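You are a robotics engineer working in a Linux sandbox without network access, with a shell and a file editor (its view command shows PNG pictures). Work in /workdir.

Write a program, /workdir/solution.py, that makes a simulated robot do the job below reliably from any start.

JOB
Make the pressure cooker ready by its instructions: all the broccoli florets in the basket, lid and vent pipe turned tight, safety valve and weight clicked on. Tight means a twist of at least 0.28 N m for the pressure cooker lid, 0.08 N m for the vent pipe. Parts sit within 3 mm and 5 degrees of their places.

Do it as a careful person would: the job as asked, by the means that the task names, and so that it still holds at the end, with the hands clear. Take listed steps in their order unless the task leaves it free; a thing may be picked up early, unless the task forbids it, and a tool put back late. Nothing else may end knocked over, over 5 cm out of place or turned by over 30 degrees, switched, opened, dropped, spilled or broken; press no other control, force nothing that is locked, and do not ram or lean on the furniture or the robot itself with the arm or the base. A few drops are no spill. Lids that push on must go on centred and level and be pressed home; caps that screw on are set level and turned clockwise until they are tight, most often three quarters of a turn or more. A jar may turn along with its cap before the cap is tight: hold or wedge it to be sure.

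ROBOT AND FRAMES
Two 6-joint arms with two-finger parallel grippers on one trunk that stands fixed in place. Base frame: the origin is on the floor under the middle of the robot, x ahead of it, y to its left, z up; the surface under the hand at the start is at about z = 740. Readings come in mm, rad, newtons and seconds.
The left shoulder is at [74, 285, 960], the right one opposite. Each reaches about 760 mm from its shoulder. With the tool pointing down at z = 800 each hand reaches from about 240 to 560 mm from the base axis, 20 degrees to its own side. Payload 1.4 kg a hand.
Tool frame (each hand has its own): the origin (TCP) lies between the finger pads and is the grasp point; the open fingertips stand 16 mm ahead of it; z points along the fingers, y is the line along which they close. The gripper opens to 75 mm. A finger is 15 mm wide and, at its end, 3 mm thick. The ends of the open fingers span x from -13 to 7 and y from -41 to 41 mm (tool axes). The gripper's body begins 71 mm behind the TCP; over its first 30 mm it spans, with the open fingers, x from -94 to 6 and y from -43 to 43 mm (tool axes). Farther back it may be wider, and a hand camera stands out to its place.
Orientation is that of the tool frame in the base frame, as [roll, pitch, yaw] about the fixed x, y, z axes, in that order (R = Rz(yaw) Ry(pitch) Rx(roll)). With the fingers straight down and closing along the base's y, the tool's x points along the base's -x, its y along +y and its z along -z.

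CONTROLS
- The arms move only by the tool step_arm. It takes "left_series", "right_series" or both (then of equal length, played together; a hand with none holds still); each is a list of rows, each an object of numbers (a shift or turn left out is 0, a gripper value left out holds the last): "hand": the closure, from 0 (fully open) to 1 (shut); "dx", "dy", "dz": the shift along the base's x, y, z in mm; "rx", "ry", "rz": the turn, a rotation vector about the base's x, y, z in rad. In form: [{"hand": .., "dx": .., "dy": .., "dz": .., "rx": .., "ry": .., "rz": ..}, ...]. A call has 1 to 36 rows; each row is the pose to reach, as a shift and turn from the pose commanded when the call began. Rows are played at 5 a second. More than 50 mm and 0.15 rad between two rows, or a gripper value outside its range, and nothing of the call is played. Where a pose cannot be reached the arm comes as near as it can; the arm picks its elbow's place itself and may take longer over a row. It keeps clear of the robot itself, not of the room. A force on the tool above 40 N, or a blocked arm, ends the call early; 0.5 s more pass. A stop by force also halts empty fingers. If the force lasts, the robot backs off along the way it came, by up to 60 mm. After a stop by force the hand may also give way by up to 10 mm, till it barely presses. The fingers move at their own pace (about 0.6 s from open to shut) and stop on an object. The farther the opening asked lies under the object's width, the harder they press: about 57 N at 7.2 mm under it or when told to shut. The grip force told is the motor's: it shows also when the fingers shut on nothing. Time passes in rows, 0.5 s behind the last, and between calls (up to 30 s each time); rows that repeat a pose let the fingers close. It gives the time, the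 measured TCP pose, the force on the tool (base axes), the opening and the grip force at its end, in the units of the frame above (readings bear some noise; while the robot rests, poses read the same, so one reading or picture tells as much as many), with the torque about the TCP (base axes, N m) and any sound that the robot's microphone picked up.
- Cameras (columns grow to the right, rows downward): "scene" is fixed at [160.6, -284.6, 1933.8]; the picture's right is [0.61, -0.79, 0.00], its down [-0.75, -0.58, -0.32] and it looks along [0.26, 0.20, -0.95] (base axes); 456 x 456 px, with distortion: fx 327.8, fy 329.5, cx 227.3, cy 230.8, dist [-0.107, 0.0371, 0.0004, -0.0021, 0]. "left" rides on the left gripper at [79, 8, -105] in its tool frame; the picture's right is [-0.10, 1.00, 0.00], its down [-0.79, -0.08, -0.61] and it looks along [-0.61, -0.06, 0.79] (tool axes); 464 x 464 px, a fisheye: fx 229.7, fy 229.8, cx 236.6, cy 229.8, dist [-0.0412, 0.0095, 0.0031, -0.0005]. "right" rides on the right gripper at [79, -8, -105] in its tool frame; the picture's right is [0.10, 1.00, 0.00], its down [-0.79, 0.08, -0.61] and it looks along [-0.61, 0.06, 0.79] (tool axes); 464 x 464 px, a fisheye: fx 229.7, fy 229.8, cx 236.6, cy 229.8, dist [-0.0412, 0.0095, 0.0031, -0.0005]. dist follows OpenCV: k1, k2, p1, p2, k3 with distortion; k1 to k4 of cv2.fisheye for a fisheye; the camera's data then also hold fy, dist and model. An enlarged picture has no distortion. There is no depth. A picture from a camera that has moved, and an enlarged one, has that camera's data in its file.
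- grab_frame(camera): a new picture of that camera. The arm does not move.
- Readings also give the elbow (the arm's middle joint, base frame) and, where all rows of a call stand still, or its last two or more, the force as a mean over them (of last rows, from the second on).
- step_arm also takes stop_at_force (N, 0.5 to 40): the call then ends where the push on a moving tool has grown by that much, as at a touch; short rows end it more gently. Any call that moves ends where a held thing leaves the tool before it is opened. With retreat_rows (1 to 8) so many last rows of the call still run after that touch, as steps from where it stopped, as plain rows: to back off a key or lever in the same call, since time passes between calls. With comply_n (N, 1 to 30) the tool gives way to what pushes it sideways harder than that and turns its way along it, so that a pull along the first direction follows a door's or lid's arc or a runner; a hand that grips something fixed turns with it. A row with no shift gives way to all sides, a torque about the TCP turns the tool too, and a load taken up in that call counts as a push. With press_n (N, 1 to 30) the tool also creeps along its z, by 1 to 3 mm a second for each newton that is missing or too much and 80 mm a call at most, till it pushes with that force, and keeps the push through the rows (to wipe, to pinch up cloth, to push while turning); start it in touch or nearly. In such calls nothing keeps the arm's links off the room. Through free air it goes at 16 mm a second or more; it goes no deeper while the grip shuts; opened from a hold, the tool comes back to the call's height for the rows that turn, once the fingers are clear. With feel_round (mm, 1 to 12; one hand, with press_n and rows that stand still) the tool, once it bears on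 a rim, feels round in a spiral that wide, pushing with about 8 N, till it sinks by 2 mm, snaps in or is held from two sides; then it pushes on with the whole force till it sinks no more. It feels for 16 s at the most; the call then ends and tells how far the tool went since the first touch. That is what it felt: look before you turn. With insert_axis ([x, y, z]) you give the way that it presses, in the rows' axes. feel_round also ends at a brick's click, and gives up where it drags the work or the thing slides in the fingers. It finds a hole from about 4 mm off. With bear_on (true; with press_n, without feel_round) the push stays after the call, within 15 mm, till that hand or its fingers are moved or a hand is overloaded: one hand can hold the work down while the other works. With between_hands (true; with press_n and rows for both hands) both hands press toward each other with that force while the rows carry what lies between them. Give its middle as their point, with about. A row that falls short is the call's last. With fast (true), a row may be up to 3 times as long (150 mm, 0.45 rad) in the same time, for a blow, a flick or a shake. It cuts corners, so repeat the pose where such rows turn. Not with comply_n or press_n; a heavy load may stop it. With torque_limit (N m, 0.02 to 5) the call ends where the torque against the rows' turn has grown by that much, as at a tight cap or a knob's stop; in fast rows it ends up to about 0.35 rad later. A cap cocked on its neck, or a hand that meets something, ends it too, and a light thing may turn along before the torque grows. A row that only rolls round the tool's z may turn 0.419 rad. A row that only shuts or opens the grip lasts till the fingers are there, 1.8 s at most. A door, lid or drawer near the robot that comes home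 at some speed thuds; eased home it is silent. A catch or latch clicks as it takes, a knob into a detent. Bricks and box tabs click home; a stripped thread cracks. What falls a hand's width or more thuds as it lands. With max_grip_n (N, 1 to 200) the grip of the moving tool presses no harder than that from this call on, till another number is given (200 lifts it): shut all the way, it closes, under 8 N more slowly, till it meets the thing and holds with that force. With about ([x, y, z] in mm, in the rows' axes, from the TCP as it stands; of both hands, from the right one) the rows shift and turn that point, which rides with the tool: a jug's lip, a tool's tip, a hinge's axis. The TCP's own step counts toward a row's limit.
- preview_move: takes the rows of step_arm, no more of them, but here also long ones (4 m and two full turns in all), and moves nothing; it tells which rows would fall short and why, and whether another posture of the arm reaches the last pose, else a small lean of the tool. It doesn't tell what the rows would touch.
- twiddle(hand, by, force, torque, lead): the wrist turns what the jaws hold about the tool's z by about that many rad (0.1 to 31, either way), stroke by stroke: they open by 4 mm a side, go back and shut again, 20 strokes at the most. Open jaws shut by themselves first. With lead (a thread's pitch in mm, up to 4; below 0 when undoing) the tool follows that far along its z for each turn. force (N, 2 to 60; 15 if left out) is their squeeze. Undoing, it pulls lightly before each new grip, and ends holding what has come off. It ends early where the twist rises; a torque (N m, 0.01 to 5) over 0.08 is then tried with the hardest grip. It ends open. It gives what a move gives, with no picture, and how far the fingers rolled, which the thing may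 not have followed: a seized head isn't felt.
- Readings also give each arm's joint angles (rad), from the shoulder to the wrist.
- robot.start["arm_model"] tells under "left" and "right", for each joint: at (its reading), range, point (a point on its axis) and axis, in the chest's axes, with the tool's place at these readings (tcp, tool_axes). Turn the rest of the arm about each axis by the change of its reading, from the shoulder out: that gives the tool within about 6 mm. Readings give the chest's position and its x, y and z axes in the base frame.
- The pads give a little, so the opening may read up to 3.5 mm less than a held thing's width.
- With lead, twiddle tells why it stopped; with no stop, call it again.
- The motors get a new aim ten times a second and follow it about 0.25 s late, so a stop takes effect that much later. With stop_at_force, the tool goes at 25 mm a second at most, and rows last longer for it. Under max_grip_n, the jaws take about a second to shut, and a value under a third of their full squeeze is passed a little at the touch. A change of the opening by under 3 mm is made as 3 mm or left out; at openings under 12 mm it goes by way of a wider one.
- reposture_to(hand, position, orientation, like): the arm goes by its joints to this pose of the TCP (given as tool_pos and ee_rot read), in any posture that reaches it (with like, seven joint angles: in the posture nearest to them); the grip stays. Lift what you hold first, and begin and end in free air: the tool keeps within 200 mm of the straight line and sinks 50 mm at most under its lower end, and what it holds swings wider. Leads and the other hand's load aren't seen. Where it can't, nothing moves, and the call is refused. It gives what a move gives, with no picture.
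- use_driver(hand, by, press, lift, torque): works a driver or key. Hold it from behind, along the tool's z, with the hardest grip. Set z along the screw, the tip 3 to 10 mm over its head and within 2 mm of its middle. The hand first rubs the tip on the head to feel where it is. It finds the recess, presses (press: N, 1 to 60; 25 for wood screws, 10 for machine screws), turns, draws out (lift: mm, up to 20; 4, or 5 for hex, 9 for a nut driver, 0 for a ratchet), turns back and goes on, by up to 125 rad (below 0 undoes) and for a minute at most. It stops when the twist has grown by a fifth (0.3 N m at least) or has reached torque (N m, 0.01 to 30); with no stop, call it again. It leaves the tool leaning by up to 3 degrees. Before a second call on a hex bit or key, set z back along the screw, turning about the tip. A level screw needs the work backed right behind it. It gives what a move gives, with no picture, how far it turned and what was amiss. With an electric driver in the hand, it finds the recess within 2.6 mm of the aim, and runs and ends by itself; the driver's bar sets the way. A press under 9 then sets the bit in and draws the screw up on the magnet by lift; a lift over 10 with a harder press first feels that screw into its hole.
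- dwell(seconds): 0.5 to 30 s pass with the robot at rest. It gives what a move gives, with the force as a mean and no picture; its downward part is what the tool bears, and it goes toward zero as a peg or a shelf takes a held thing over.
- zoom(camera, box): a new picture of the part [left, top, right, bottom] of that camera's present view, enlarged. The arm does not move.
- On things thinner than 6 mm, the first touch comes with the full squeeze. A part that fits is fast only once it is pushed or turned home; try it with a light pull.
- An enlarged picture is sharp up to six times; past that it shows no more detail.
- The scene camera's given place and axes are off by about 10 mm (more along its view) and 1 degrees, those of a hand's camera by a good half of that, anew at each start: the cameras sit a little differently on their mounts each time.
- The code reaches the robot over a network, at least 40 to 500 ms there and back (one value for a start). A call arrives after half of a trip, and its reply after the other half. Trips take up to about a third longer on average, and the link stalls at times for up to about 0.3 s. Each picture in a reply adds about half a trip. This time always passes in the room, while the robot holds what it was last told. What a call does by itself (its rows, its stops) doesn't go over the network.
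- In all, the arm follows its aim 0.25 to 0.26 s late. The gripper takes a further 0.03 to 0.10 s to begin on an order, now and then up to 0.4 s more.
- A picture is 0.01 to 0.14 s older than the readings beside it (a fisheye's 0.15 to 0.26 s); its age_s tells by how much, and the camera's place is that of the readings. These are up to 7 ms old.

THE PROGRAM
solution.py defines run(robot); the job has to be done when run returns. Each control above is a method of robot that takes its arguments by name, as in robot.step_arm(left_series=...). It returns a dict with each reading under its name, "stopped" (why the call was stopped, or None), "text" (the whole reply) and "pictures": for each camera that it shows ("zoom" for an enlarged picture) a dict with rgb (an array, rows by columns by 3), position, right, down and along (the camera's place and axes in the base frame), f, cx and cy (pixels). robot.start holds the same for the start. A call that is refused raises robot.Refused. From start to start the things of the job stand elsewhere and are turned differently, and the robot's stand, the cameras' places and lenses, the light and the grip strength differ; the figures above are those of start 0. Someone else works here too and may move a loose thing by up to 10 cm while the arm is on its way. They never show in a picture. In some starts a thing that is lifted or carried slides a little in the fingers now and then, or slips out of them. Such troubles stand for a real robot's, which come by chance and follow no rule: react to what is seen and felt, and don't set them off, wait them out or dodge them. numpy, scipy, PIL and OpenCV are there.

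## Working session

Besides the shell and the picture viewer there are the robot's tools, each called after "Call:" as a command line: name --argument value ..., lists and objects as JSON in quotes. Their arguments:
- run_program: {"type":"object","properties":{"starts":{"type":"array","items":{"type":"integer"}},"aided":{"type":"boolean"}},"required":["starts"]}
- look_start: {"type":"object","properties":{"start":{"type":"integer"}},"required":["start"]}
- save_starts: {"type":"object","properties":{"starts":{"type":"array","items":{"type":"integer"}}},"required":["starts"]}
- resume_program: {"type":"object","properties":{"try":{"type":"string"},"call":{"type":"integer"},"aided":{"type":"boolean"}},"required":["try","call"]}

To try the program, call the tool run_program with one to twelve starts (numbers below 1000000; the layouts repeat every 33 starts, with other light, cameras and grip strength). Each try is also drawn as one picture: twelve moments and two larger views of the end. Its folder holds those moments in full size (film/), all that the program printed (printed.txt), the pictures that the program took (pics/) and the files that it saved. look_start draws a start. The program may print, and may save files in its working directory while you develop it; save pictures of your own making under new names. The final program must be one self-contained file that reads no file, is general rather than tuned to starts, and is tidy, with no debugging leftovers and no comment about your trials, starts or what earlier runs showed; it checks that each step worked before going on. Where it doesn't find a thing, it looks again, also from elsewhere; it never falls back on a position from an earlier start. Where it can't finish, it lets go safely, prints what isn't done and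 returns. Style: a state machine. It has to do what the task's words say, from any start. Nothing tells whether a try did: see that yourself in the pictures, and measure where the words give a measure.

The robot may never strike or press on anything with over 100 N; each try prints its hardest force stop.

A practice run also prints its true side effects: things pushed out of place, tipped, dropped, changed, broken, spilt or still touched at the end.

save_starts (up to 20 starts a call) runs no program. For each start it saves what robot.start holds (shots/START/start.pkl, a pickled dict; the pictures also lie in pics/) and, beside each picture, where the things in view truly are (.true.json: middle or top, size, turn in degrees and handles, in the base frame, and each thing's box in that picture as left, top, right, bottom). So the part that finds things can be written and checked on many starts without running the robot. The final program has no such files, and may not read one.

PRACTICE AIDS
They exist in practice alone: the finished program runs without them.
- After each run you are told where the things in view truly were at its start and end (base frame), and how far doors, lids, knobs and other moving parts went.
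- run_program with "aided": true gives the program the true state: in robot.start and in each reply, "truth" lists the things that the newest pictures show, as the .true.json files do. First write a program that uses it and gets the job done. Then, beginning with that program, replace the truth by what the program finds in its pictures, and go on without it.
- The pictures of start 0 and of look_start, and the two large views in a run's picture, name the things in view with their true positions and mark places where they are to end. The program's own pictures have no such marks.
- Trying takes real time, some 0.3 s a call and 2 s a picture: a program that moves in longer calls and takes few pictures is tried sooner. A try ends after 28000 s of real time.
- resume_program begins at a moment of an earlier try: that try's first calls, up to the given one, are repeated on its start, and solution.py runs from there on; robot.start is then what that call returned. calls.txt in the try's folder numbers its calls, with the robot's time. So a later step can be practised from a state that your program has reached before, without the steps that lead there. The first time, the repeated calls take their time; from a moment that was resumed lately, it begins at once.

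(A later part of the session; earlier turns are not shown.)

```bash
cd /workdir && cat dev/src/45_things.py
```

```text
# ---------------------------------------------------------------- the things and how each is seen and held

SOLID = -1000.0
STEEL, WOOD, RUBBER = (-0.9, -0.24), (-0.3, 1.0), (-3.0, -0.75)
ALL_ROUND = rad(np.arange(0, 360, 10))
LYING = turn([0, np.pi / 2, 0]) @ turn([0, 0, np.pi / 6])


def grip(point, depth, lean, yaw=0.0):
    """The tool's pose when it pinches the point that far ahead of the TCP. Leaning forward raises its heel."""
    axes = tool_axes(rad(yaw), rad(lean))
    return pose(point - depth * axes[:, 2], axes)


def is_lying(frame):
    return tilt_of(frame) > rad(45)


class Thing:
    """A part, and where it was last seen. Its frame has the origin under its middle and z up.

    posts are upright tubes (x, y, inner and outer radius, top) that stand for it in planning.
    Its edges are fitted about the point at the pivot's height. The fingers open to "opening" to take it and to
    "release" to let go, and read a "width" while they hold it.
    """
    name, radius, top, pivot = "", 0.0, 0.0, 0.0
    width, opening, release, squeeze = (0.0, 0.0), FULL_OPENING, FULL_OPENING, 60.0
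    leans, speed = (0, 10, -10, 20, -20, 30, -30, 38, 45), 50.0
    symmetry = ALL_ROUND
    small, flank, bands, edges, least_score, tilting = False, None, None, None, 0.4, 0.02

    def __init__(self):
        self.frame, self.level, self.mark, self.fitted = None, TABLE, object(), False
        self.wound, self.clicked = 0.0, False

    @property
    def place(self):
        return self.frame[:3, 3]

    @property
    def middle(self):
        return apply(self.frame, self.pivot * UP)

    @property
    def bottom(self):
        """The height of what it rests on."""
        return self.place[2] - (self.flank if self.flank and is_lying(self.frame) else 0)

    def posts(self):
        return [(0, 0, SOLID, self.radius, self.top)]

    def obstacles(self):
        if is_lying(self.frame):
            return np.array([[*apply(self.frame, self.top / 2 * UP)[:2], SOLID, np.hypot(self.radius, self.top / 2),
                              self.level + 2 * self.radius]])
        posts = np.array(self.posts(), float)
        posts[:, :2] = apply(self.frame, posts[:, :3] * [1, 1, 0])[:, :2]
        posts[:, 4] += self.place[2]
        return posts

    def balls(self):
        """Balls in the thing's frame that stand for it while it is carried."""
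        if self.small:
            return np.array([[0, 0, self.top / 2, max(self.radius, self.top / 2), 0]])
        middles = np.vstack([circle(self.radius - 5, 5, 24), circle(self.radius / 2, 5, 8)])
        return np.column_stack([middles, np.tile([5.0, 0.0], (len(middles), 1))])

    def hull(self, margin=0.0):
        return apply(self.frame, turned_body([(self.radius + margin, 0), (self.radius + margin, self.top)], count=16))

    def solids(self):
        """Convex bodies that cover what the thing hides."""
        return [self.hull(2.0)]

    def grips(self):
        """Grips in the thing's frame, what speaks against each, and what against using it to put the thing in place."""
        return [(self.grip(lean), 0.0, self.unfitness(lean)) for lean in self.leans]

    def unfitness(self, lean):
        return 0.0

    def stances(self, frame):
        """The frames that a thing in this frame might as well have."""
        if is_lying(frame):
            return spun(frame, np.arctan2(frame[2, 1], frame[2, 0]) + np.array([0, np.pi]))
        return spun(frame, self.symmetry)

    def motion_since(self, before):
        """How the thing has moved from that frame. A round thing's turn about its own axis does not count."""
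        frame = self.frame
        if self.symmetry is ALL_ROUND:
            frame = pose(self.place, levelled(before, frame[:3, 2])[:3, :3])
        return frame @ inverse(before)

    def lying_frames(self, spot, count):
        """Frames of the thing on its side, with its middle over the spot."""
        return [pose(spot + self.flank * UP - self.top / 2 * toward(yaw), turn(yaw * UP) @ LYING)
                for yaw in np.arange(count) * 2 * np.pi / count]

    def rests(self, spot):
        """The frames in which the thing may be set down on a spot."""
        if self.flank and is_lying(self.frame):
            return [spot] + self.lying_frames(spot[:3, 3], 8)
        return spun(spot, np.arange(0, 2 * np.pi / len(self.symmetry) - 0.01, rad(40)))

    def find_turn(self, views, frame):
        return frame

    def measure(self, view, spread, model=None):
        """The thing's frame by that picture, if it is within about that spread of where it was."""
        freedom = leeway(spread, min(spread / 2, 3 + spread / 4), self.tilting)
        found = fit(view, model or self.edges, self.frame, freedom, spread, self.pivot)
        if found.score > self.least_score + 0.8 * max(0.3 - found.seen, 0) and found.seen > 0.18:
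            return found.frame

    def measure_in_pot(self, view, spread):
        return self.measure(view, spread)


def turn_by_contrast(views, frame, angles, inside, outside, colour):
    """The frame turned to where the points inside differ most from those outside in that colour."""
    frames, gains = spun(frame, angles), np.zeros(len(angles))
    for view in views:
        pixels = [view.project(np.array([apply(one, points) for one in frames])) for points in (inside, outside)]
        change = np.sum((view.sample(view.sharp, pixels[1]) - view.sample(view.sharp, pixels[0])) * colour, -1)
        gains += np.mean(np.clip(change, -0.3, 1.0) * view.shows(pixels[0]) * view.shows(pixels[1]), 1)
    return frames[np.argmax(ndimage.gaussian_filter1d(gains, 2, mode="wrap"))]


class Pot(Thing):
    name, radius, top, pivot = "pot", 92.0, 114.0, 112.0
    width, opening, release = (11.0, 24.0), 42.0, 42.0
    bands = [(55, 112, *STEEL)]
    edges = staticmethod(pot_edges)

    def posts(self):
        return [(0, 0, 77, 92, 114)] + [(x, y, SOLID, 16, 87) for x in (-107, 107) for y in (-11, 11)]

    def hull(self, margin=0.0):
        handles = [(x, y, z) for x in (-124 - margin, 124 + margin) for y in (-26, 26) for z in (68, 88)]
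        return np.vstack([super().hull(margin), apply(self.frame, handles)])

    def grips(self):
        brim = np.array([0, 84.5, 109])
        return [(turned(grip(brim, 2, lean, yaw), turn([rad(-skew), 0, 0]), brim), skew / 5, 0.0)
                for lean in (0, 15, 30) for yaw in (0, 180) for skew in (0, 10, 20, 30, 38)]

    def find_turn(self, views, frame):
        inside = np.array([(x, y, 80) for x in (-114, -104, 104, 114) for y in (-20, -10, 0, 10, 20)], float)
        outside = inside @ turn(rad(45) * UP)
        return turn_by_contrast(views, frame, rad(np.arange(-90, 90, 3)), inside, outside, np.add(GREY, DARK))


class Trivet(Thing):
    name, radius, top, pivot = "trivet", 73.0, 25.0, 23.0
    width, opening, release = (0.8, 6.5), 20.0, 14.0
    symmetry = rad([0, 120, 240])
    bands = [(45, 23, *WOOD), (85, 23, *WOOD), (70.5, 23, -0.75, 0.2)]
    edges = staticmethod(trivet_edges)

    def posts(self):
        return [(0, 0, SOLID, 11, 25), (0, 0, 68, 73, 25)]

    def solids(self):
        return []

    def grips(self):
        inward = [(grip([-26, 0, 21], 7, lean), 0.0, 0.0 if 0 < lean < 20 else np.inf)
                  for lean in (10, 16, 4, 25, 35, 45, -15)]
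        return inward + [(grip([-40, 0, 21], 7, lean, 180), 2.0, np.inf) for lean in (0, 15, 30, 45)]

    def find_turn(self, views, frame):
        spokes = spun(np.eye(4), self.symmetry)
        inside, outside = (np.vstack([apply(spoke, [(-out, side, 24) for out in range(18, 62, 4) for side in sides])
                                      for spoke in spokes]) for sides in ((0, 0), (-7, 7)))
        return turn_by_contrast(views, frame, rad(np.arange(-60, 60, 1.0)), inside, outside, GREY)

    def measure(self, view, spread):
        frame = super().measure(view, spread)
        return frame if frame is None else self.find_turn([view], frame)


class Basket(Thing):
    name, radius, top, pivot = "basket", 73.0, 74.0, 40.0
    width, opening, release = (13.0, 22.0), 42.0, 32.0
    bands = [(50, 40, *STEEL), (85, 40, *WOOD)]
    edges = staticmethod(basket_edges)

    def posts(self):
        return [(0, 0, SOLID, 10, 74), (0, 0, 66, 73, 40)]

    def grip(self, lean):
        return grip([0, 0, 65], 5, lean)

    def measure_in_pot(self, view, spread):
        return self.measure(view, spread, seated_basket_edges)


class Ring(Thing):
    name, radius, top, pivot = "ring", 87.0, 9.0, 4.5
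    width, opening, release, squeeze = (3.0, 12.0), 26.0, 17.0, 25.0
    tilting = 0.06
    bands = [(83.5, 4.5, *RUBBER)]
    edges = staticmethod(ring_edges)

    def posts(self):
        return [(0, 0, 80, 87, 9)]

    def solids(self):
        hoops = np.stack([apply(self.frame, circle(radius, height, 36)) for radius in (78, 89) for height in (-1, 10)], 1)
        return np.concatenate([hoops, np.roll(hoops, 1, 0)], 1)

    def grips(self):
        return [(grip([0, 83.5, 4.5], 13.5 + lean / 15, lean, yaw), lean / 8, 0.0)
                for lean in (0, 15, 30) for yaw in (0, 180)]


class Lid(Thing):
    name, radius, top, pivot = "lid", 98.0, 58.0, 14.0
    width, opening, release = (36.0, 49.0), 66.0, 60.0
    leans = (0, 10, -10, 20, 30, 38, 45, 52)
    bands = [(60, 24, *STEEL), (110, 14, *WOOD)]
    edges = staticmethod(lid_edges)

    def posts(self):
        return [(0, 0, SOLID, 23, 58), (0, 0, SOLID, 76, 25), (0, 0, SOLID, 98, 16)]

    def grip(self, lean):
        return grip([0, 0, 47], 3, lean)

    def unfitness(self, lean):
        """A hand that leans far sees little of the pot past the lid."""
        return 25.0 * (lean > 30)

    def find_turn(self, views, frame):
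        """By the socket's dark hole or the red valve in it, and by the brass pipe on the stud."""
        marks = ((SOCKET, 34.5, 2.5, 8.5), (SOCKET, 46, 4, 17), (STUD, 36, 5, 16))
        inside = np.vstack([circle(radius, height, 12, centre) for centre, height, radius, _ in marks])
        outside = np.vstack([circle(radius, height, 12, centre) for centre, height, _, radius in marks])
        colours = np.repeat([(0.45, 0.35, 0), (-1.2, 1.7, -0.5), (0, -1.5, 1.5)], 12, 0)
        return turn_by_contrast(views, frame, rad(np.arange(0, 360, 1.0)), inside, outside, colours)


class FarLid(Lid):
    """The lid beyond the reach of a proper grip. The hand lies on its side and nips the near edge of the knob."""
    width, opening, release, speed = (17.0, 33.0), 36.0, 38.0, 20.0
    edges = staticmethod(far_lid_edges)

    def grips(self):
        sideways = [tool_axes(rad(roll), rad(lean), 0.0) for lean in (62, 66, 70, 74) for roll in (-90, 90)]
        return [(pose([-15, 0, 30.5] + axes @ [0, np.sign(axes[2, 1]) * self.opening / 2, -FINGERTIP], axes),
                 -15 * axes[2, 2], np.inf) for axes in sideways]


class Floret(Thing):
    """It lies on its side, with the origin under its head and x pointing away from its stem."""
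    name, radius, top, pivot, small = "floret", 30.0, 41.0, 21.0, True
    width, opening, release, squeeze = (24.0, 58.0), 68.0, 58.0, 4.0
    symmetry = [0.0]
    area = (500, 3200)

    @staticmethod
    def coloured(tint):
        return (tint[..., 0] < -0.36) & (tint[..., 1] > 0.1)

    def posts(self):
        return [(0, 0, SOLID, 14, 41), (0, 12, SOLID, 12, 35), (0, -12, SOLID, 12, 35), (-26, 0, SOLID, 11, 28)]

    def measure(self, view, spread):
        """The head may hide the stem from the side, so a floret that has not moved keeps its heading."""
        patches = blobs(view, self, self.level + self.pivot)
        place, pixels = min(patches, key=lambda one: flat_distance(one[0], self.place), default=(None, None))
        if place is not None and flat_distance(place, self.place) < 2 * spread + 10:
            light = view.sharp[pixels[:, 1].astype(int), pixels[:, 0].astype(int), 1]
            stem = light > np.mean(np.percentile(light, [30, 95]))
            points = view.on_level(pixels, self.level + self.pivot)
            head = points[~stem].mean(0)
            at_rest = self.fitted and flat_distance(head, self.place) < 14
            ahead = self.frame[:3, 0] if at_rest else head - points[stem].mean(0)
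            return pose([*head[:2], self.level], turn(heading(ahead) * UP))

    def grips(self):
        yaws = (0, 20, -20, 40, -40, 65, -65, 90, -90, 120, -120, 155, -155, 180)
        return [(grip([-9 * np.sin(rad(yaw)) ** 2, 0, 20], 7, lean, yaw), 8 * abs(np.sin(rad(yaw))) ** 1.5, 0.0)
                for lean in (0, 12, -12, 25, 40) for yaw in yaws]


class Fitting(Thing):
    """A small part that goes onto the lid upright, and may be found lying on its flank."""
    small, twists = True, [0.0]
    leans = (0, 15, -15, 30, 40, 45, 50, 55, -35, -40, -45, -50, 75, -75, 90, -90)

    def unfitness(self, lean):
        return np.inf if lean else 0.0

    def measure(self, view, spread):
        guesses = spun(self.frame, self.twists)
        if not self.fitted:
            patches = [place for place, _ in blobs(view, self, self.level + self.flank)]
            spot = np.r_[min(patches, key=lambda one: flat_distance(one, self.place), default=self.place)[:2], self.level]
            guesses, spread = [pose(spot), pose(spot, turn(rad(30) * UP))] + self.lying_frames(spot, 12), 7
        fits = [fit(view, self.edges, guess, leeway(spread, 3 + spread / 4, 0.025, 0.2), spread, self.pivot) for guess in guesses]
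        found = max(fits, key=lambda one: one.score)
        if found.score > self.least_score and found.seen > 0.3:
            return found.frame


class Valve(Fitting):
    name, radius, top, pivot, flank = "safety valve", 9.0, 20.0, 14.0, 9.0
    width, opening, release = (14.0, 20.5), 38.0, 30.0
    area = (170, 700)
    edges = staticmethod(valve_edges)

    @staticmethod
    def coloured(tint):
        return tint[..., 0] > 0.42

    def grip(self, lean):
        return grip([0, 0, 14], 11.5 + abs(lean) / 50, lean)


class Weight(Fitting):
    name, radius, top, pivot, flank = "weight", 15.0, 33.0, 22.0, 15.0
    width, opening, release = (26.0, 32.5), 50.0, 42.0
    area = (330, 1500)
    edges = staticmethod(weight_edges)

    @staticmethod
    def coloured(tint):
        warmth = tint[..., 0] + tint[..., 1]
        return (warmth < -0.15) & (warmth + 0.4 * tint[..., 2] < -0.42) & (tint[..., 2] < -0.25) & (tint[..., 0] > -0.4)

    def grip(self, lean):
        return grip([0, 0, 13], 8, lean)


class Pipe(Fitting):
    name, radius, top, pivot, flank = "vent pipe", 10.0, 32.0, 12.0, 8.5
    width, opening, release = (5.0, 21.0), 32.0, 24.0
    area, twists, least_score = (130, 800), rad([0, 20, -20]), 0.33
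    edges = staticmethod(pipe_edges)

    @staticmethod
    def coloured(tint):
        return (tint[..., 1] > 0.31) & (np.abs(tint[..., 0]) < 0.25)

    def grip(self, lean):
        return grip([0, 0, 24], max(8 + abs(lean) / 20, 11 - abs(lean) / 10), lean)
```

```bash
cd /workdir && cat dev/src/70_bench.py
```

```text
# ---------------------------------------------------------------- finding, taking and setting down

# Azimuth (degrees), radius, height, pitch and roll (degrees) of the postures from which the table is searched.
LOOKOUTS = {"left": [(-35, 300, 250, 8, 0), (-20, 330, 220, 3, 60), (-12, 320, 240, 28, 0), (22, 310, 240, 20, 0),
                     (18, 330, 220, 3, -65)],
            "right": [(40, 300, 250, 8, 0), (15, 330, 220, 3, -60), (18, 320, 240, 28, 0), (-4, 300, 240, 12, 0),
                      (5, 330, 220, 3, 60)]}


class Bench:
    """The two arms and what they know of the table."""

    def __init__(self, robot):
        readings = dict(robot.start)
        self.left, self.right = self.arms = [Arm(robot, side, readings) for side in ("left", "right")]
        self.calibration, self.chart = Calibration(self.arms), None
        self.pot, self.lid, self.basket, self.trivet, self.ring = self.big = [Pot(), Lid(), Basket(), Trivet(), Ring()]
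        self.pipe, self.valve, self.weight, self.florets = Pipe(), Valve(), Weight(), [Floret() for _ in range(3)]
        self.things = self.big + [self.pipe, self.valve, self.weight] + self.florets
        self.ring.level = TABLE + 15

    def room(self, *without):
        if self.chart is None:
            return Room(None, [[(520, 50, SOLID, 400, TABLE + 120)]])
        held = [arm.held for arm in self.arms]
        return Room(self.chart, [thing.obstacles() for thing in self.things
                                 if thing.frame is not None and thing not in without and thing not in held])

    def park(self, arm):
        """Draw the arm up and swing it out to its own side, as far as the wall allows."""
        azimuths = [45] if arm is self.left else [-5] if self.chart is None else [-45, -35, -25, -15, -5]
        tools = np.array([arm.reach.tool([rad(azimuth), 250, 220, 0.1, 0, 0]) for azimuth in azimuths])
        tool = tools[np.argmax(np.minimum(arm.clearance(self.room(), tools, hand_shape(FULL_OPENING)), 50))]
        if gap(arm.tool, tool)[0] > 30:
            arm.travel(tool, self.room())

    def use(self, arm):
        self.park(self.right if arm is self.left else self.left)

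    def look_about(self, arm, swing=0.0):
        """Go from lookout to lookout and give a picture at each."""
        self.use(arm)
        for azimuth, radius, height, pitch, roll in LOOKOUTS[arm.side]:
            posture = [rad(azimuth + swing), radius, height, rad(pitch), 0, rad(roll)]
            arm.travel(arm.reach.tool(posture), self.room(), FULL_OPENING)
            yield arm.view()

    def survey(self, swing):
        """Calibrate both hands, chart the table and find the things on it."""
        views = []
        for arm in self.arms:
            own, fingers = zip(*[(view, arm.finger_view()) for view in self.look_about(arm, swing)])
            if not arm.calibrate_camera(fingers):
                raise Trouble("the %s camera does not make out its fingers" % arm.side)
            for view in own:
                view.aim()
            arm.table_tint = table_tint(own)
            views += own
        self.calibration = Calibration(self.arms)
        for thing in self.big:
            sightings = round_sightings(thing, views)
            if not sightings:
                raise Trouble("the %s is not to be seen" % thing.name)
            for _, _, view, found in sightings:
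                self.calibration.add(view, found.frame, thing, thing.level)
        self.calibration.solve(4)
        for view in views:
            view.aim()
        for thing in self.big:
            thing.frame = thing.find_turn(views, pose([*self.calibration.marks[thing.mark], thing.level]))
            thing.fitted = True
        self.chart = Chart(views, self.big[:4], self.ring.place)
        for thing in self.things[len(self.big):]:
            self.pick_out(thing, views)

    def pick_out(self, thing, views):
        """Find roughly where a thing stands on the table. True if these pictures show it."""
        if thing.small:
            covers = [self.pot, self.lid, self.basket] + [self.ring] * (thing is self.weight)
            claimed = [other.place for other in self.things
                       if other is not thing and other.name == thing.name and other.frame is not None]
            places = [place for place in small_sightings(thing, views, covers, self.chart)
                      if all(flat_distance(place, other) > 30 for other in claimed)]
            levels = [self.chart.level(place) for place in places]
            if not places and self.lid.frame is not None:
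                levels = [self.lid.place[2] + 25]
                places = [place for view in views for place, _ in blobs(view, thing, levels[0] + thing.pivot)
                          if 28 < flat_distance(place, self.lid.place) < 85 and norm(place - view.eye) < 350]
            if not places:
                return False
            thing.level = levels[0]
            frame = pose([*places[0][:2], thing.level])
        else:
            others = [other for other in self.big[1:] if other.name != thing.name and other.frame is not None
                      and flat_distance(other.place, self.pot.place) > self.pot.radius]
            sightings = round_sightings(thing, views, others)
            if not sightings:
                return False
            _, _, view, found = max(sightings, key=lambda one: one[1])
            frame = thing.find_turn([view], found.frame)
        thing.frame, thing.mark, thing.fitted = frame, object(), not thing.small
        return True

    def search(self, arm, thing):
        """Look for a thing that is not where it was: from here, from higher up, then from all the lookouts."""
        if self.pick_out(thing, [arm.view()]):
            return
        arm.travel(arm.drawn_in(raised(arm.tool, max(TABLE + 230 - arm.tool[2, 3], 0))), self.room(), FULL_OPENING)
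        if self.pick_out(thing, [arm.view()]):
            return
        for swing in (0, 8):
            for other in sorted(self.arms, key=lambda one: one is not arm):
                if self.pick_out(thing, list(self.look_about(other, swing))):
                    return
        raise Trouble("the %s is nowhere to be seen" % thing.name)

    def sight(self, arm, thing, spread):
        """Measure a thing at rest that is thought to be within that spread of its frame. True if it is there."""
        view = arm.close_view(thing.middle, thing.top / 2 + 12 + 1.5 * spread) if thing.small else arm.view()
        frame = thing.measure(view, spread)
        if frame is None:
            return False
        if flat_distance(frame[:3, 3], thing.place) > 20:
            thing.mark = object()
        if thing.bands and tilt_of(frame) < rad(4) and abs(frame[2, 3] - thing.level) < 10:
            local = inverse(view.camera) @ frame
            self.calibration.add(view, frame, thing, thing.level)
            self.calibration.solve(1)
            view.aim()
            frame = view.camera @ local
        thing.frame, thing.fitted = frame, True
        return True

    def inspect(self, thing):
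        """Get a close look at a thing of which only the place is known."""
        for _ in range(4):
            if thing.frame is None:
                self.search(self.left, thing)
            if thing.fitted:
                return
            tools = pose(thing.middle) @ np.array([grip(np.zeros(3), 80, lean, yaw) for lean in (0, 20, 40)
                                                   for yaw in range(0, 360, 20)])
            costs = np.array([effort(arm, tools, self.room(), FULL_OPENING) for arm in self.arms])
            side, index = np.unravel_index(costs.argmin(), costs.shape)
            if costs.min() == np.inf:
                raise Trouble("the %s is out of reach" % thing.name)
            self.use(self.arms[side])
            self.arms[side].travel(tools[index], self.room(), FULL_OPENING)
            if not self.sight(self.arms[side], thing, 22):
                self.search(self.arms[side], thing)
        if not thing.fitted:
            raise Trouble("the %s cannot be made out" % thing.name)

    def grasp(self, arm, thing, tool):
        """Steer the fingers to that pose on the thing and shut them. False if it turned out to be elsewhere."""
        self.use(arm)
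        arm.travel(arm.drawn_in(backed(tool, HOVER)), self.room(), thing.opening)
        for back, spread in ((NEAR, 15), (0, 6)):
            before = thing.frame
            if not self.sight(arm, thing, spread):
                arm.failures.append(tool)
                arm.line(arm.drawn_in(raised(arm.tool, 50)))
                self.search(arm, thing)
                return False
            moved = thing.motion_since(before) @ tool
            length, angle = gap(moved, tool)
            if length > 1.2 * spread or angle > rad(15):
                arm.line(arm.drawn_in(raised(arm.tool, back)))
                return False
            tool = moved
            lift = thing.small * max(thing.bottom + 2.2 - apply(tool, fingertips(thing.opening))[:, 2].min(), 0)
            arm.settle(backed(raised(tool, lift), back), thing.speed)
        there = gap(arm.tool, raised(tool, lift))[0] < 7
        if there:
            arm.shut(thing.squeeze)
            thing.mark = object()
        if not there or not thing.width[0] < arm.opening < thing.width[1]:
            arm.failures.append(tool)
            self.let_go(arm, thing.opening)
            raise Trouble("the fingers missed the " + thing.name)
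        arm.held, arm.hold, arm.lifted = thing, inverse(raised(tool, lift)) @ thing.frame, False
        return True

    def take(self, arm, thing, tool):
        if not self.grasp(arm, thing, tool):
            return False
        arm.lifted = True
        arm.steer(arm.drawn_in(raised(arm.tool, 30)), 50.0)
        self.check_hold(arm)
        return True

    def check_hold(self, arm, view=None):
        """See that the thing is still in the hand, and how it sits there."""
        thing = arm.held
        thing.frame = arm.tool @ arm.hold
        if arm.opening < thing.width[0]:
            raise Trouble("the %s slipped out of the fingers" % thing.name)
        if thing.edges:
            view = view or (arm.close_view(thing.middle, thing.top / 2 + 16) if thing.small else arm.view())
            pinch, across = apply(arm.tool, 8 * UP), arm.tool[:3, 1]
            fits = [fit(view, thing.edges, turned(thing.frame, turn(swing * across), pinch),
                        leeway_in_hand(arm.tool, 3, 0.06), 6, thing.pivot) for swing in (0, -0.08, 0.08, -0.2, 0.2)]
            found = max(fits, key=lambda one: one.score - 0.2 * gap(one.frame, thing.frame)[1])
            if found.score > thing.least_score:
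                thing.frame, arm.hold = found.frame, inverse(arm.tool) @ found.frame

    def easiest(self, arm, frames):
        """Of the frames that the held thing might get, the one that suits the arm best."""
        cost = effort(arm, frames @ inverse(arm.hold), self.room(), arm.held.release)
        return frames[np.argmin(np.where(cost < np.inf, cost, 1000 - arm.slack(frames @ inverse(arm.hold))))]

    def let_go(self, arm, opening, rise=45.0):
        if arm.held:
            arm.held.frame, arm.held = arm.tool @ arm.hold, None
        arm.set_opening(opening, max_grip_n=200)
        arm.line(arm.drawn_in(raised(arm.tool, rise)), 60.0)

    def set_down(self, arm, frame, level):
        thing = arm.held
        frame = self.easiest(arm, spun(frame, [0, np.pi] if is_lying(frame) else thing.symmetry))
        arm.travel(arm.drawn_in(raised(frame, 25) @ inverse(arm.hold)), self.room())
        self.check_hold(arm)
        arm.settle(raised(frame, 10) @ inverse(arm.hold), 50.0)
        arm.steer(raised(frame, -1) @ inverse(arm.hold), 20.0)
        self.let_go(arm, thing.release)
        thing.frame, thing.level = frame, level

    def put_aside(self, arm):
        """Set down what the hand holds, on a free spot near by."""
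        thing, room = arm.held, self.room()
        thing.frame = arm.tool @ arm.hold
        choices = [(effort(arm, thing.stances(frame) @ inverse(arm.hold), room, thing.release).min() + against
                    + flat_distance(spot[:3, 3], thing.place) / 50, frame, spot[2, 3])
                   for spot, against in free_spots(thing, room, [arm.reach.foot], NO_POSTS) for frame in thing.rests(spot)]
        cost, frame, level = min(choices, key=lambda choice: choice[0], default=(np.inf, None, None))
        if cost == np.inf:
            raise Trouble("there is nowhere to set the %s down" % thing.name)
        self.set_down(arm, frame, level)

    def free_hand(self, arm):
        """After trouble: set down what is still held, or note where it was lost, and back off."""
        thing = arm.held
        if thing is not None and arm.lifted:
            arm.shut(thing.squeeze)
            if arm.opening > thing.width[0]:
                arm.line(arm.drawn_in(raised(arm.tool, 25)), 40.0)
                return self.put_aside(arm)
            frame, arm.held = arm.tool @ arm.hold, None
            thing.level = self.chart.level(frame[:3, 3])
            thing.frame, thing.fitted = shifted(levelled(frame), (thing.level - frame[2, 3]) * UP), False
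        if arm.held or arm.clearance(self.room(), arm.tool[None], arm.shape())[0] < 20:
            self.let_go(arm, min(arm.opening + 12, FULL_OPENING))

    def pull_lid_nearer(self):
        arm, lid = self.left, FarLid()
        lid.frame = self.lid.frame
        tool, shift = plan_pull(lid, arm, self.room(self.lid))
        try:
            if self.grasp(arm, lid, tool):
                arm.line(shifted(arm.tool, shift), 16.0)
                lid.frame, arm.held = arm.tool @ arm.hold, None
                arm.set_opening(lid.release, max_grip_n=200)
                arm.steer(backed(arm.tool, NEAR), 40.0)
                arm.steer(raised(arm.tool, 70), 60.0)
                if not self.sight(arm, lid, 20):
                    self.search(arm, lid)
        finally:
            self.lid.frame, self.lid.mark = lid.frame, object()

    def fetch(self, thing, goal=None, keep_off=None):
        """Get a thing into the left hand with a grip that suits the goal, or else just off the ground to keep off."""
        for _ in range(10):
            self.inspect(thing)
            move = plan_move(thing, self.arms, self.room(thing), goal, keep_off)
            if move is None and thing is self.lid:
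                self.pull_lid_nearer()
            elif move is None:
                raise Trouble("there is no way to take the " + thing.name)
            elif self.take(move.arm, thing, move.tool):
                if move.spot:
                    self.set_down(move.arm, *move.spot)
                if not move.spot or keep_off is not None:
                    return
        raise Trouble("the %s could not be got hold of" % thing.name)
```

```bash
cd /workdir && sed -n 1,260p dev/src/80_job.py
```

```text
# ---------------------------------------------------------------- the job's states

TRIVET_SEAT, BASKET_SEAT, RING_SEAT, LID_SEAT = 5.0, 30.0, 110.0, 108.0
PIPE_SEAT, VALVE_SEAT, WEIGHT_SEAT = STUD - 9.5 * UP, SOCKET - 7 * UP, STUD + 6 * UP
STEPS = {"put_trivet": "trivet in the pot", "put_basket": "basket on the trivet", "put_florets": "florets in the basket",
         "put_ring": "sealing ring on the pot", "put_lid": "lid on the pot", "tighten_lid": "lid turned tight",
         "put_pipe": "vent pipe turned tight", "put_valve": "safety valve clicked on", "put_weight": "weight clicked on"}
SECOND_LOOKS = rad([0, 70, 70])
MOST_TROUBLES = 8


class Job(Bench):
    """Each state does a step, checks it and names the state that comes next."""

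    def __init__(self, robot):
        super().__init__(robot)
        self.troubles, self.undone = collections.Counter(), list(STEPS)
        self.way, self.pot_placed, self.aboard, self.greens = None, False, set(), np.zeros((0, 2))

    def next_step(self, done=None):
        self.undone = [step for step in self.undone if step != done]
        return self.undone[0] if self.undone else "finish"

    def look_around(self):
        self.survey((0, 8, -8)[sum(self.troubles.values()) % 3])
        return "draw_lid"

    def draw_lid(self):
        """Pull a far lid within reach while the pot is not yet under the arm."""
        arm, lid = self.left, self.lid
        for _ in range(6):
            farther = shifted(lid.frame, 15 * toward(arm.reach.bearing(lid.place)))
            if arm.reach.distance(lid.place) < 640 or taking_effort(arm, lid, farther, self.room(lid)) < np.inf:
                return "clear_way"
            self.pull_lid_nearer()
        raise Trouble("the lid does not come within reach")

    def loose(self):
        return [thing for thing in self.things[1:] if thing.frame is not None and thing not in self.aboard]

    def clear_way(self):
        """Set aside what stands in the pot's way, or could not be taken once the pot is in its place."""
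        self.way, in_the_way = plan_way(self.pot, self.left.reach.foot, self.chart, self.loose())
        pot = [[*self.way[-1], SOLID, self.pot.radius + 12, TABLE + self.pot.top]]
        for thing in self.loose():
            room = Room(self.chart, [self.room(thing, self.pot).posts, pot])
            if thing not in in_the_way and all(taking_effort(arm, thing, thing.frame, room) == np.inf for arm in self.arms):
                in_the_way.append(thing)
        print("   way", self.way[-1], self.left.reach.distance(self.way[-1]), [one.name for one in in_the_way])
        keep_off = np.array([[*point, SOLID, 100, 0] for point in self.way] + [[*self.way[-1], SOLID, 145, 0]])
        for thing in in_the_way:
            self.fetch(thing, keep_off=keep_off)
        return "slide_pot"

    def slide_pot(self):
        arm, pot = self.left, self.pot
        for attempt in range(7):
            self.pot_placed = flat_distance(pot.place, self.way[-1]) < 14 + 4 * attempt
            if self.pot_placed:
                return self.next_step()
            way = self.way[min(np.argmin(np.linalg.norm(self.way - pot.place[:2], axis=1)) + 1, len(self.way) - 1):]
            swing = wrap(2 * (arm.reach.bearing(way[-1]) - heading(pot.frame[:, 0]))) / 2
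            frames = np.array([pot.frame] + [shifted(turned(pot.frame, turn(share * swing * UP)), [*(point - pot.place[:2]), 0])
                                             for point, share in zip(way, np.linspace(0, 1, len(way) + 1)[1:])])
            grips, drawbacks, _ = (np.array(part) for part in zip(*pot.grips()))
            grips = (spun(np.eye(4), ALL_ROUND)[:, None] @ grips).reshape(-1, 4, 4)
            tools = frames[:, None] @ grips
            costs = effort(arm, tools, self.room(pot), pot.opening)
            reached = np.sum(np.cumsum(costs, 0) < np.inf, 0)
            pulling = np.mean(np.sum(unit(np.diff(frames[:, :2, 3], axis=0))[:, None]
                                     * unit(tools[1:, :, :2, 3] - frames[1:, None, :2, 3]), 2), 0)
            total = (costs[0] + np.mean(np.where(costs < np.inf, costs, 25), 0) + np.tile(drawbacks, len(ALL_ROUND))
                     - 4 * pulling + np.where(reached > 1, 0, np.inf))
            best = total.argmin()
            if total[best] == np.inf:
                raise Trouble("the pot is out of reach")
            if self.grasp(arm, pot, tools[0, best]):
                tools = frames[:reached[best]] @ inverse(frames[0]) @ arm.tool
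                arm.follow(list(tools), 60.0)
                lag = (tools[-1] - arm.tool)[:3, 3] * [1, 1, 0]
                print("   lag", lag, arm.force)
                for sign in (1, -0.7):
                    arm.steer(shifted(arm.tool, sign * lag), 40.0)
                    print("   lag", (tools[-1] - arm.tool)[:3, 3], arm.force)
                self.let_go(arm, pot.release, 60)
                view = self.look_into_pot(15)
                pot.frame = pot.find_turn([view], pot.frame)
        raise Trouble("the pot does not come to its place")

    def move_pot(self, frame):
        for thing in self.aboard:
            thing.frame = frame @ inverse(self.pot.frame) @ thing.frame
        self.pot.frame = frame

    def over_pot(self, thing):
        return thing.frame is not None and flat_distance(thing.place, self.pot.place) < self.pot.radius

    def handiest(self, tools, room, opening, turn_by=0.0):
        """Of those poses, one that suits the left arm and is turned by about that angle from its present one."""
        angles = np.array([gap(tool, self.left.tool)[1] for tool in tools])
        return tools[np.argmin(effort(self.left, tools, room, opening) + 3 * np.abs(angles - turn_by))]

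    def look_down(self, place, turn_by=0.0):
        """A picture from straight over that place."""
        arm, room = self.left, self.room()
        tool = self.handiest(spun(pose(place), ALL_ROUND) @ grip([60, 0, 0], 85, 0), room, FULL_OPENING, turn_by)
        self.use(arm)
        arm.travel(arm.drawn_in(tool), room, FULL_OPENING)
        return arm.view()

    def look_into_pot(self, spread=8, turn_by=0.0):
        """A picture from over the pot's middle, with the pot measured in it."""
        for _ in range(3):
            view = self.look_down(self.pot.middle, turn_by)
            frame = self.pot.measure(view, spread)
            if frame is not None:
                self.move_pot(frame)
                return view
            before, spread = self.pot.frame, 15
            self.search(self.left, self.pot)
            frame, self.pot.frame = self.pot.frame, before
            self.move_pot(frame)
        raise Trouble("the pot cannot be made out")

    def find_in_pot(self, thing, height, spread):
        """Measure a round thing that should lie at that height in the pot, if need be from several sides."""
        for turn_by in SECOND_LOOKS:
            view = self.look_into_pot(turn_by=turn_by)
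            thing.frame = shifted(thing.frame, (self.pot.place[2] + height - thing.place[2]) * UP)
            frame = thing.measure_in_pot(view, 15 if turn_by else spread)
            if frame is not None:
                thing.frame = frame
                return inverse(self.pot.frame) @ frame
        thing.frame = None
        raise Trouble("the %s is not in the pot" % thing.name)

    def sight_pot(self):
        """Measure the pot past the thing in the left hand."""
        view = self.left.view()
        self.check_hold(self.left, view)
        frame = self.pot.measure(view.past(self.left.held), 4)
        if frame is None:
            raise Trouble("the pot is not where it was")
        return frame

    def bring_to_pot(self, thing, seats, drop):
        """Set a thing on one of those seats in the pot's frame, letting go that high over it."""
        arm, pot = self.left, self.pot
        self.fetch(thing, pot.frame @ raised(seats, max(drop, 0)))
        seat = raised(inverse(pot.frame) @ self.easiest(arm, pot.frame @ raised(seats, drop)), -drop)
        depth = max(pot.top - seat[2, 3], 10)
        arm.travel(arm.drawn_in(pot.frame @ raised(seat, depth + 14) @ inverse(arm.hold)), self.room())
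        for _ in range(3):
            self.move_pot(self.sight_pot())
            goal = pot.frame @ raised(seat, depth + 8)
            miss = flat_distance(apply(inverse(goal), thing.place), (0, 0))
            arm.settle(goal @ inverse(arm.hold), 40.0)
            if miss < 1.2:
                break
        if depth > 20:
            arm.settle(pot.frame @ raised(seat, depth / 2) @ inverse(arm.hold), 40.0)
        return self.leave_in_pot(thing, pot.frame @ raised(seat, drop) @ inverse(arm.hold))

    def leave_in_pot(self, thing, tool):
        arm = self.left
        arm.line(tool, 25.0, stop_at_force=14)
        if arm.opening < thing.width[0] or gap(arm.tool, tool)[0] > 8:
            raise Trouble("the %s did not get to its seat" % thing.name)
        tool = arm.tool
        self.let_go(arm, thing.release, self.under_brim(tool))
        return tool

    def under_brim(self, tool):
        """How far the tool has to rise to be clear of the pot."""
        return max(self.pot.place[2] + self.pot.top + 35 - tool[2, 3], 30)

    def put_in_pot(self, thing, height, drop, play):
        """Seat a round thing in the pot, and shift it until it is seen to be in the middle, within that play."""
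        arm, pot = self.left, self.pot
        tool = None if self.over_pot(thing) else self.bring_to_pot(thing, spun(pose(height * UP), ALL_ROUND), drop)
        for _ in range(5):
            local = self.find_in_pot(thing, height, 15 if tool is None else 5)
            print("   seated", thing.name, local[:3, 3], np.degrees(tilt_of(local)))
            if norm(local[:2, 3]) < play and tilt_of(local) < rad(3) and abs(local[2, 3] - height) < 6:
                return self.aboard.add(thing)
            if tool is None:
                tools = (thing.stances(raised(thing.frame, max(drop, 0)))[:, None]
                         @ np.array([one for one, _, unfitness in thing.grips() if not unfitness])).reshape(-1, 4, 4)
                tool = tools[effort(arm, tools, self.room(thing), thing.release).argmin()]
            arm.travel(arm.drawn_in(raised(tool, self.under_brim(tool))), self.room(thing), thing.release)
            arm.settle(raised(tool, 1 if drop < 0 else -0.5), 50.0)
            arm.shut(thing.squeeze)
            shift = -pot.frame[:3, :2] @ local[:2, 3]
            arm.held, arm.hold, arm.lifted = thing, inverse(arm.tool) @ thing.frame, False
            tool = shifted(arm.tool, shift)
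            arm.steer(raised(arm.tool, 4), 20.0)
            arm.settle(raised(tool, 4), 20.0, 0.4)
            tool = self.leave_in_pot(thing, raised(tool, -1 if drop < 0 else 0.5))
        raise Trouble("the %s does not sit in the middle of the pot" % thing.name)

    def put_trivet(self):
        self.put_in_pot(self.trivet, TRIVET_SEAT, -1.0, 1.9)
        return self.next_step("put_trivet")

    def put_basket(self):
        self.put_in_pot(self.basket, BASKET_SEAT, -1.0, 1.6)
        return self.next_step("put_basket")

    def greens_in_basket(self):
        """The points of a 2 mm grid in the pot's frame at which the basket shows broccoli."""
        view = self.look_into_pot()
        grid = np.mgrid[-70:71:2, -70:71:2, BASKET_SEAT + 24:BASKET_SEAT + 25].T.reshape(-1, 3)
        grid = grid[np.hypot(grid[:, 0], grid[:, 1]) < 64]
        tint = tints(view.sample(view.sharp, view.project(apply(self.pot.frame, grid)))) - self.left.table_tint
        return grid[Floret.coloured(tint), :2]

    def put_florets(self):
        floret = next((one for one in self.florets if one not in self.aboard), None)
        if floret is None:
            self.put_in_pot(self.basket, BASKET_SEAT, -1.0, 1.9)
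            return self.next_step("put_florets")
        if not self.over_pot(floret):
            ahead = self.left.reach.bearing(self.pot.place) - heading(self.pot.frame[:, 0])
            slots = spun(np.eye(4), ahead + rad([0, 115, -115, 130, -130, 90, -90, 150, -150, 60, -60, 180, 30, -30]))
            slots = slots @ pose([-28, 0, BASKET_SEAT + 3])
            crowding = [np.sum(np.linalg.norm(self.greens - slot[:2, 3], axis=1) < 27) // 8 for slot in slots]
            self.bring_to_pot(floret, spun(np.eye(4), rad([-6, 0, 6])) @ slots[np.argmin(crowding)], 15.0)
            floret.frame = raised(floret.frame, -15)
        before, self.greens = self.greens, self.greens_in_basket()
        print("   greens", len(self.greens) * 4)
        if 4 * (len(self.greens) - len(before)) < Floret.area[0]:
            floret.frame, floret.fitted = None, False
            raise Trouble("the floret is not in the basket")
        self.aboard.add(floret)
        return "put_florets"

    def put_ring(self):
        self.put_in_pot(self.ring, RING_SEAT, 2.5, 2.4)
        return self.next_step("put_ring")

    def put_lid(self):
        if not self.over_pot(self.lid):
            self.lower_lid()
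        before = self.pot.frame
        self.lid.level = before[2, 3] + LID_SEAT
        self.lid.frame = shifted(self.lid.frame, (self.lid.level - self.lid.place[2]) * UP)
        self.look_at_lid()
        local = inverse(before) @ self.lid.frame
        if norm(local[:2, 3]) < 6 and local[2, 3] < LID_SEAT + 4.5 and tilt_of(local) < rad(2.5):
            return self.next_step("put_lid")
        self.move_pot(before)
        self.fetch(self.lid, keep_off=self.pot.obstacles())
        self.undone.insert(0, "put_ring")
        raise Trouble("the lid lay askew")

    def lower_lid(self):
        arm, pot, lid = self.left, self.pot, self.lid
        seats = spun(pose(LID_SEAT * UP), ALL_ROUND)
```

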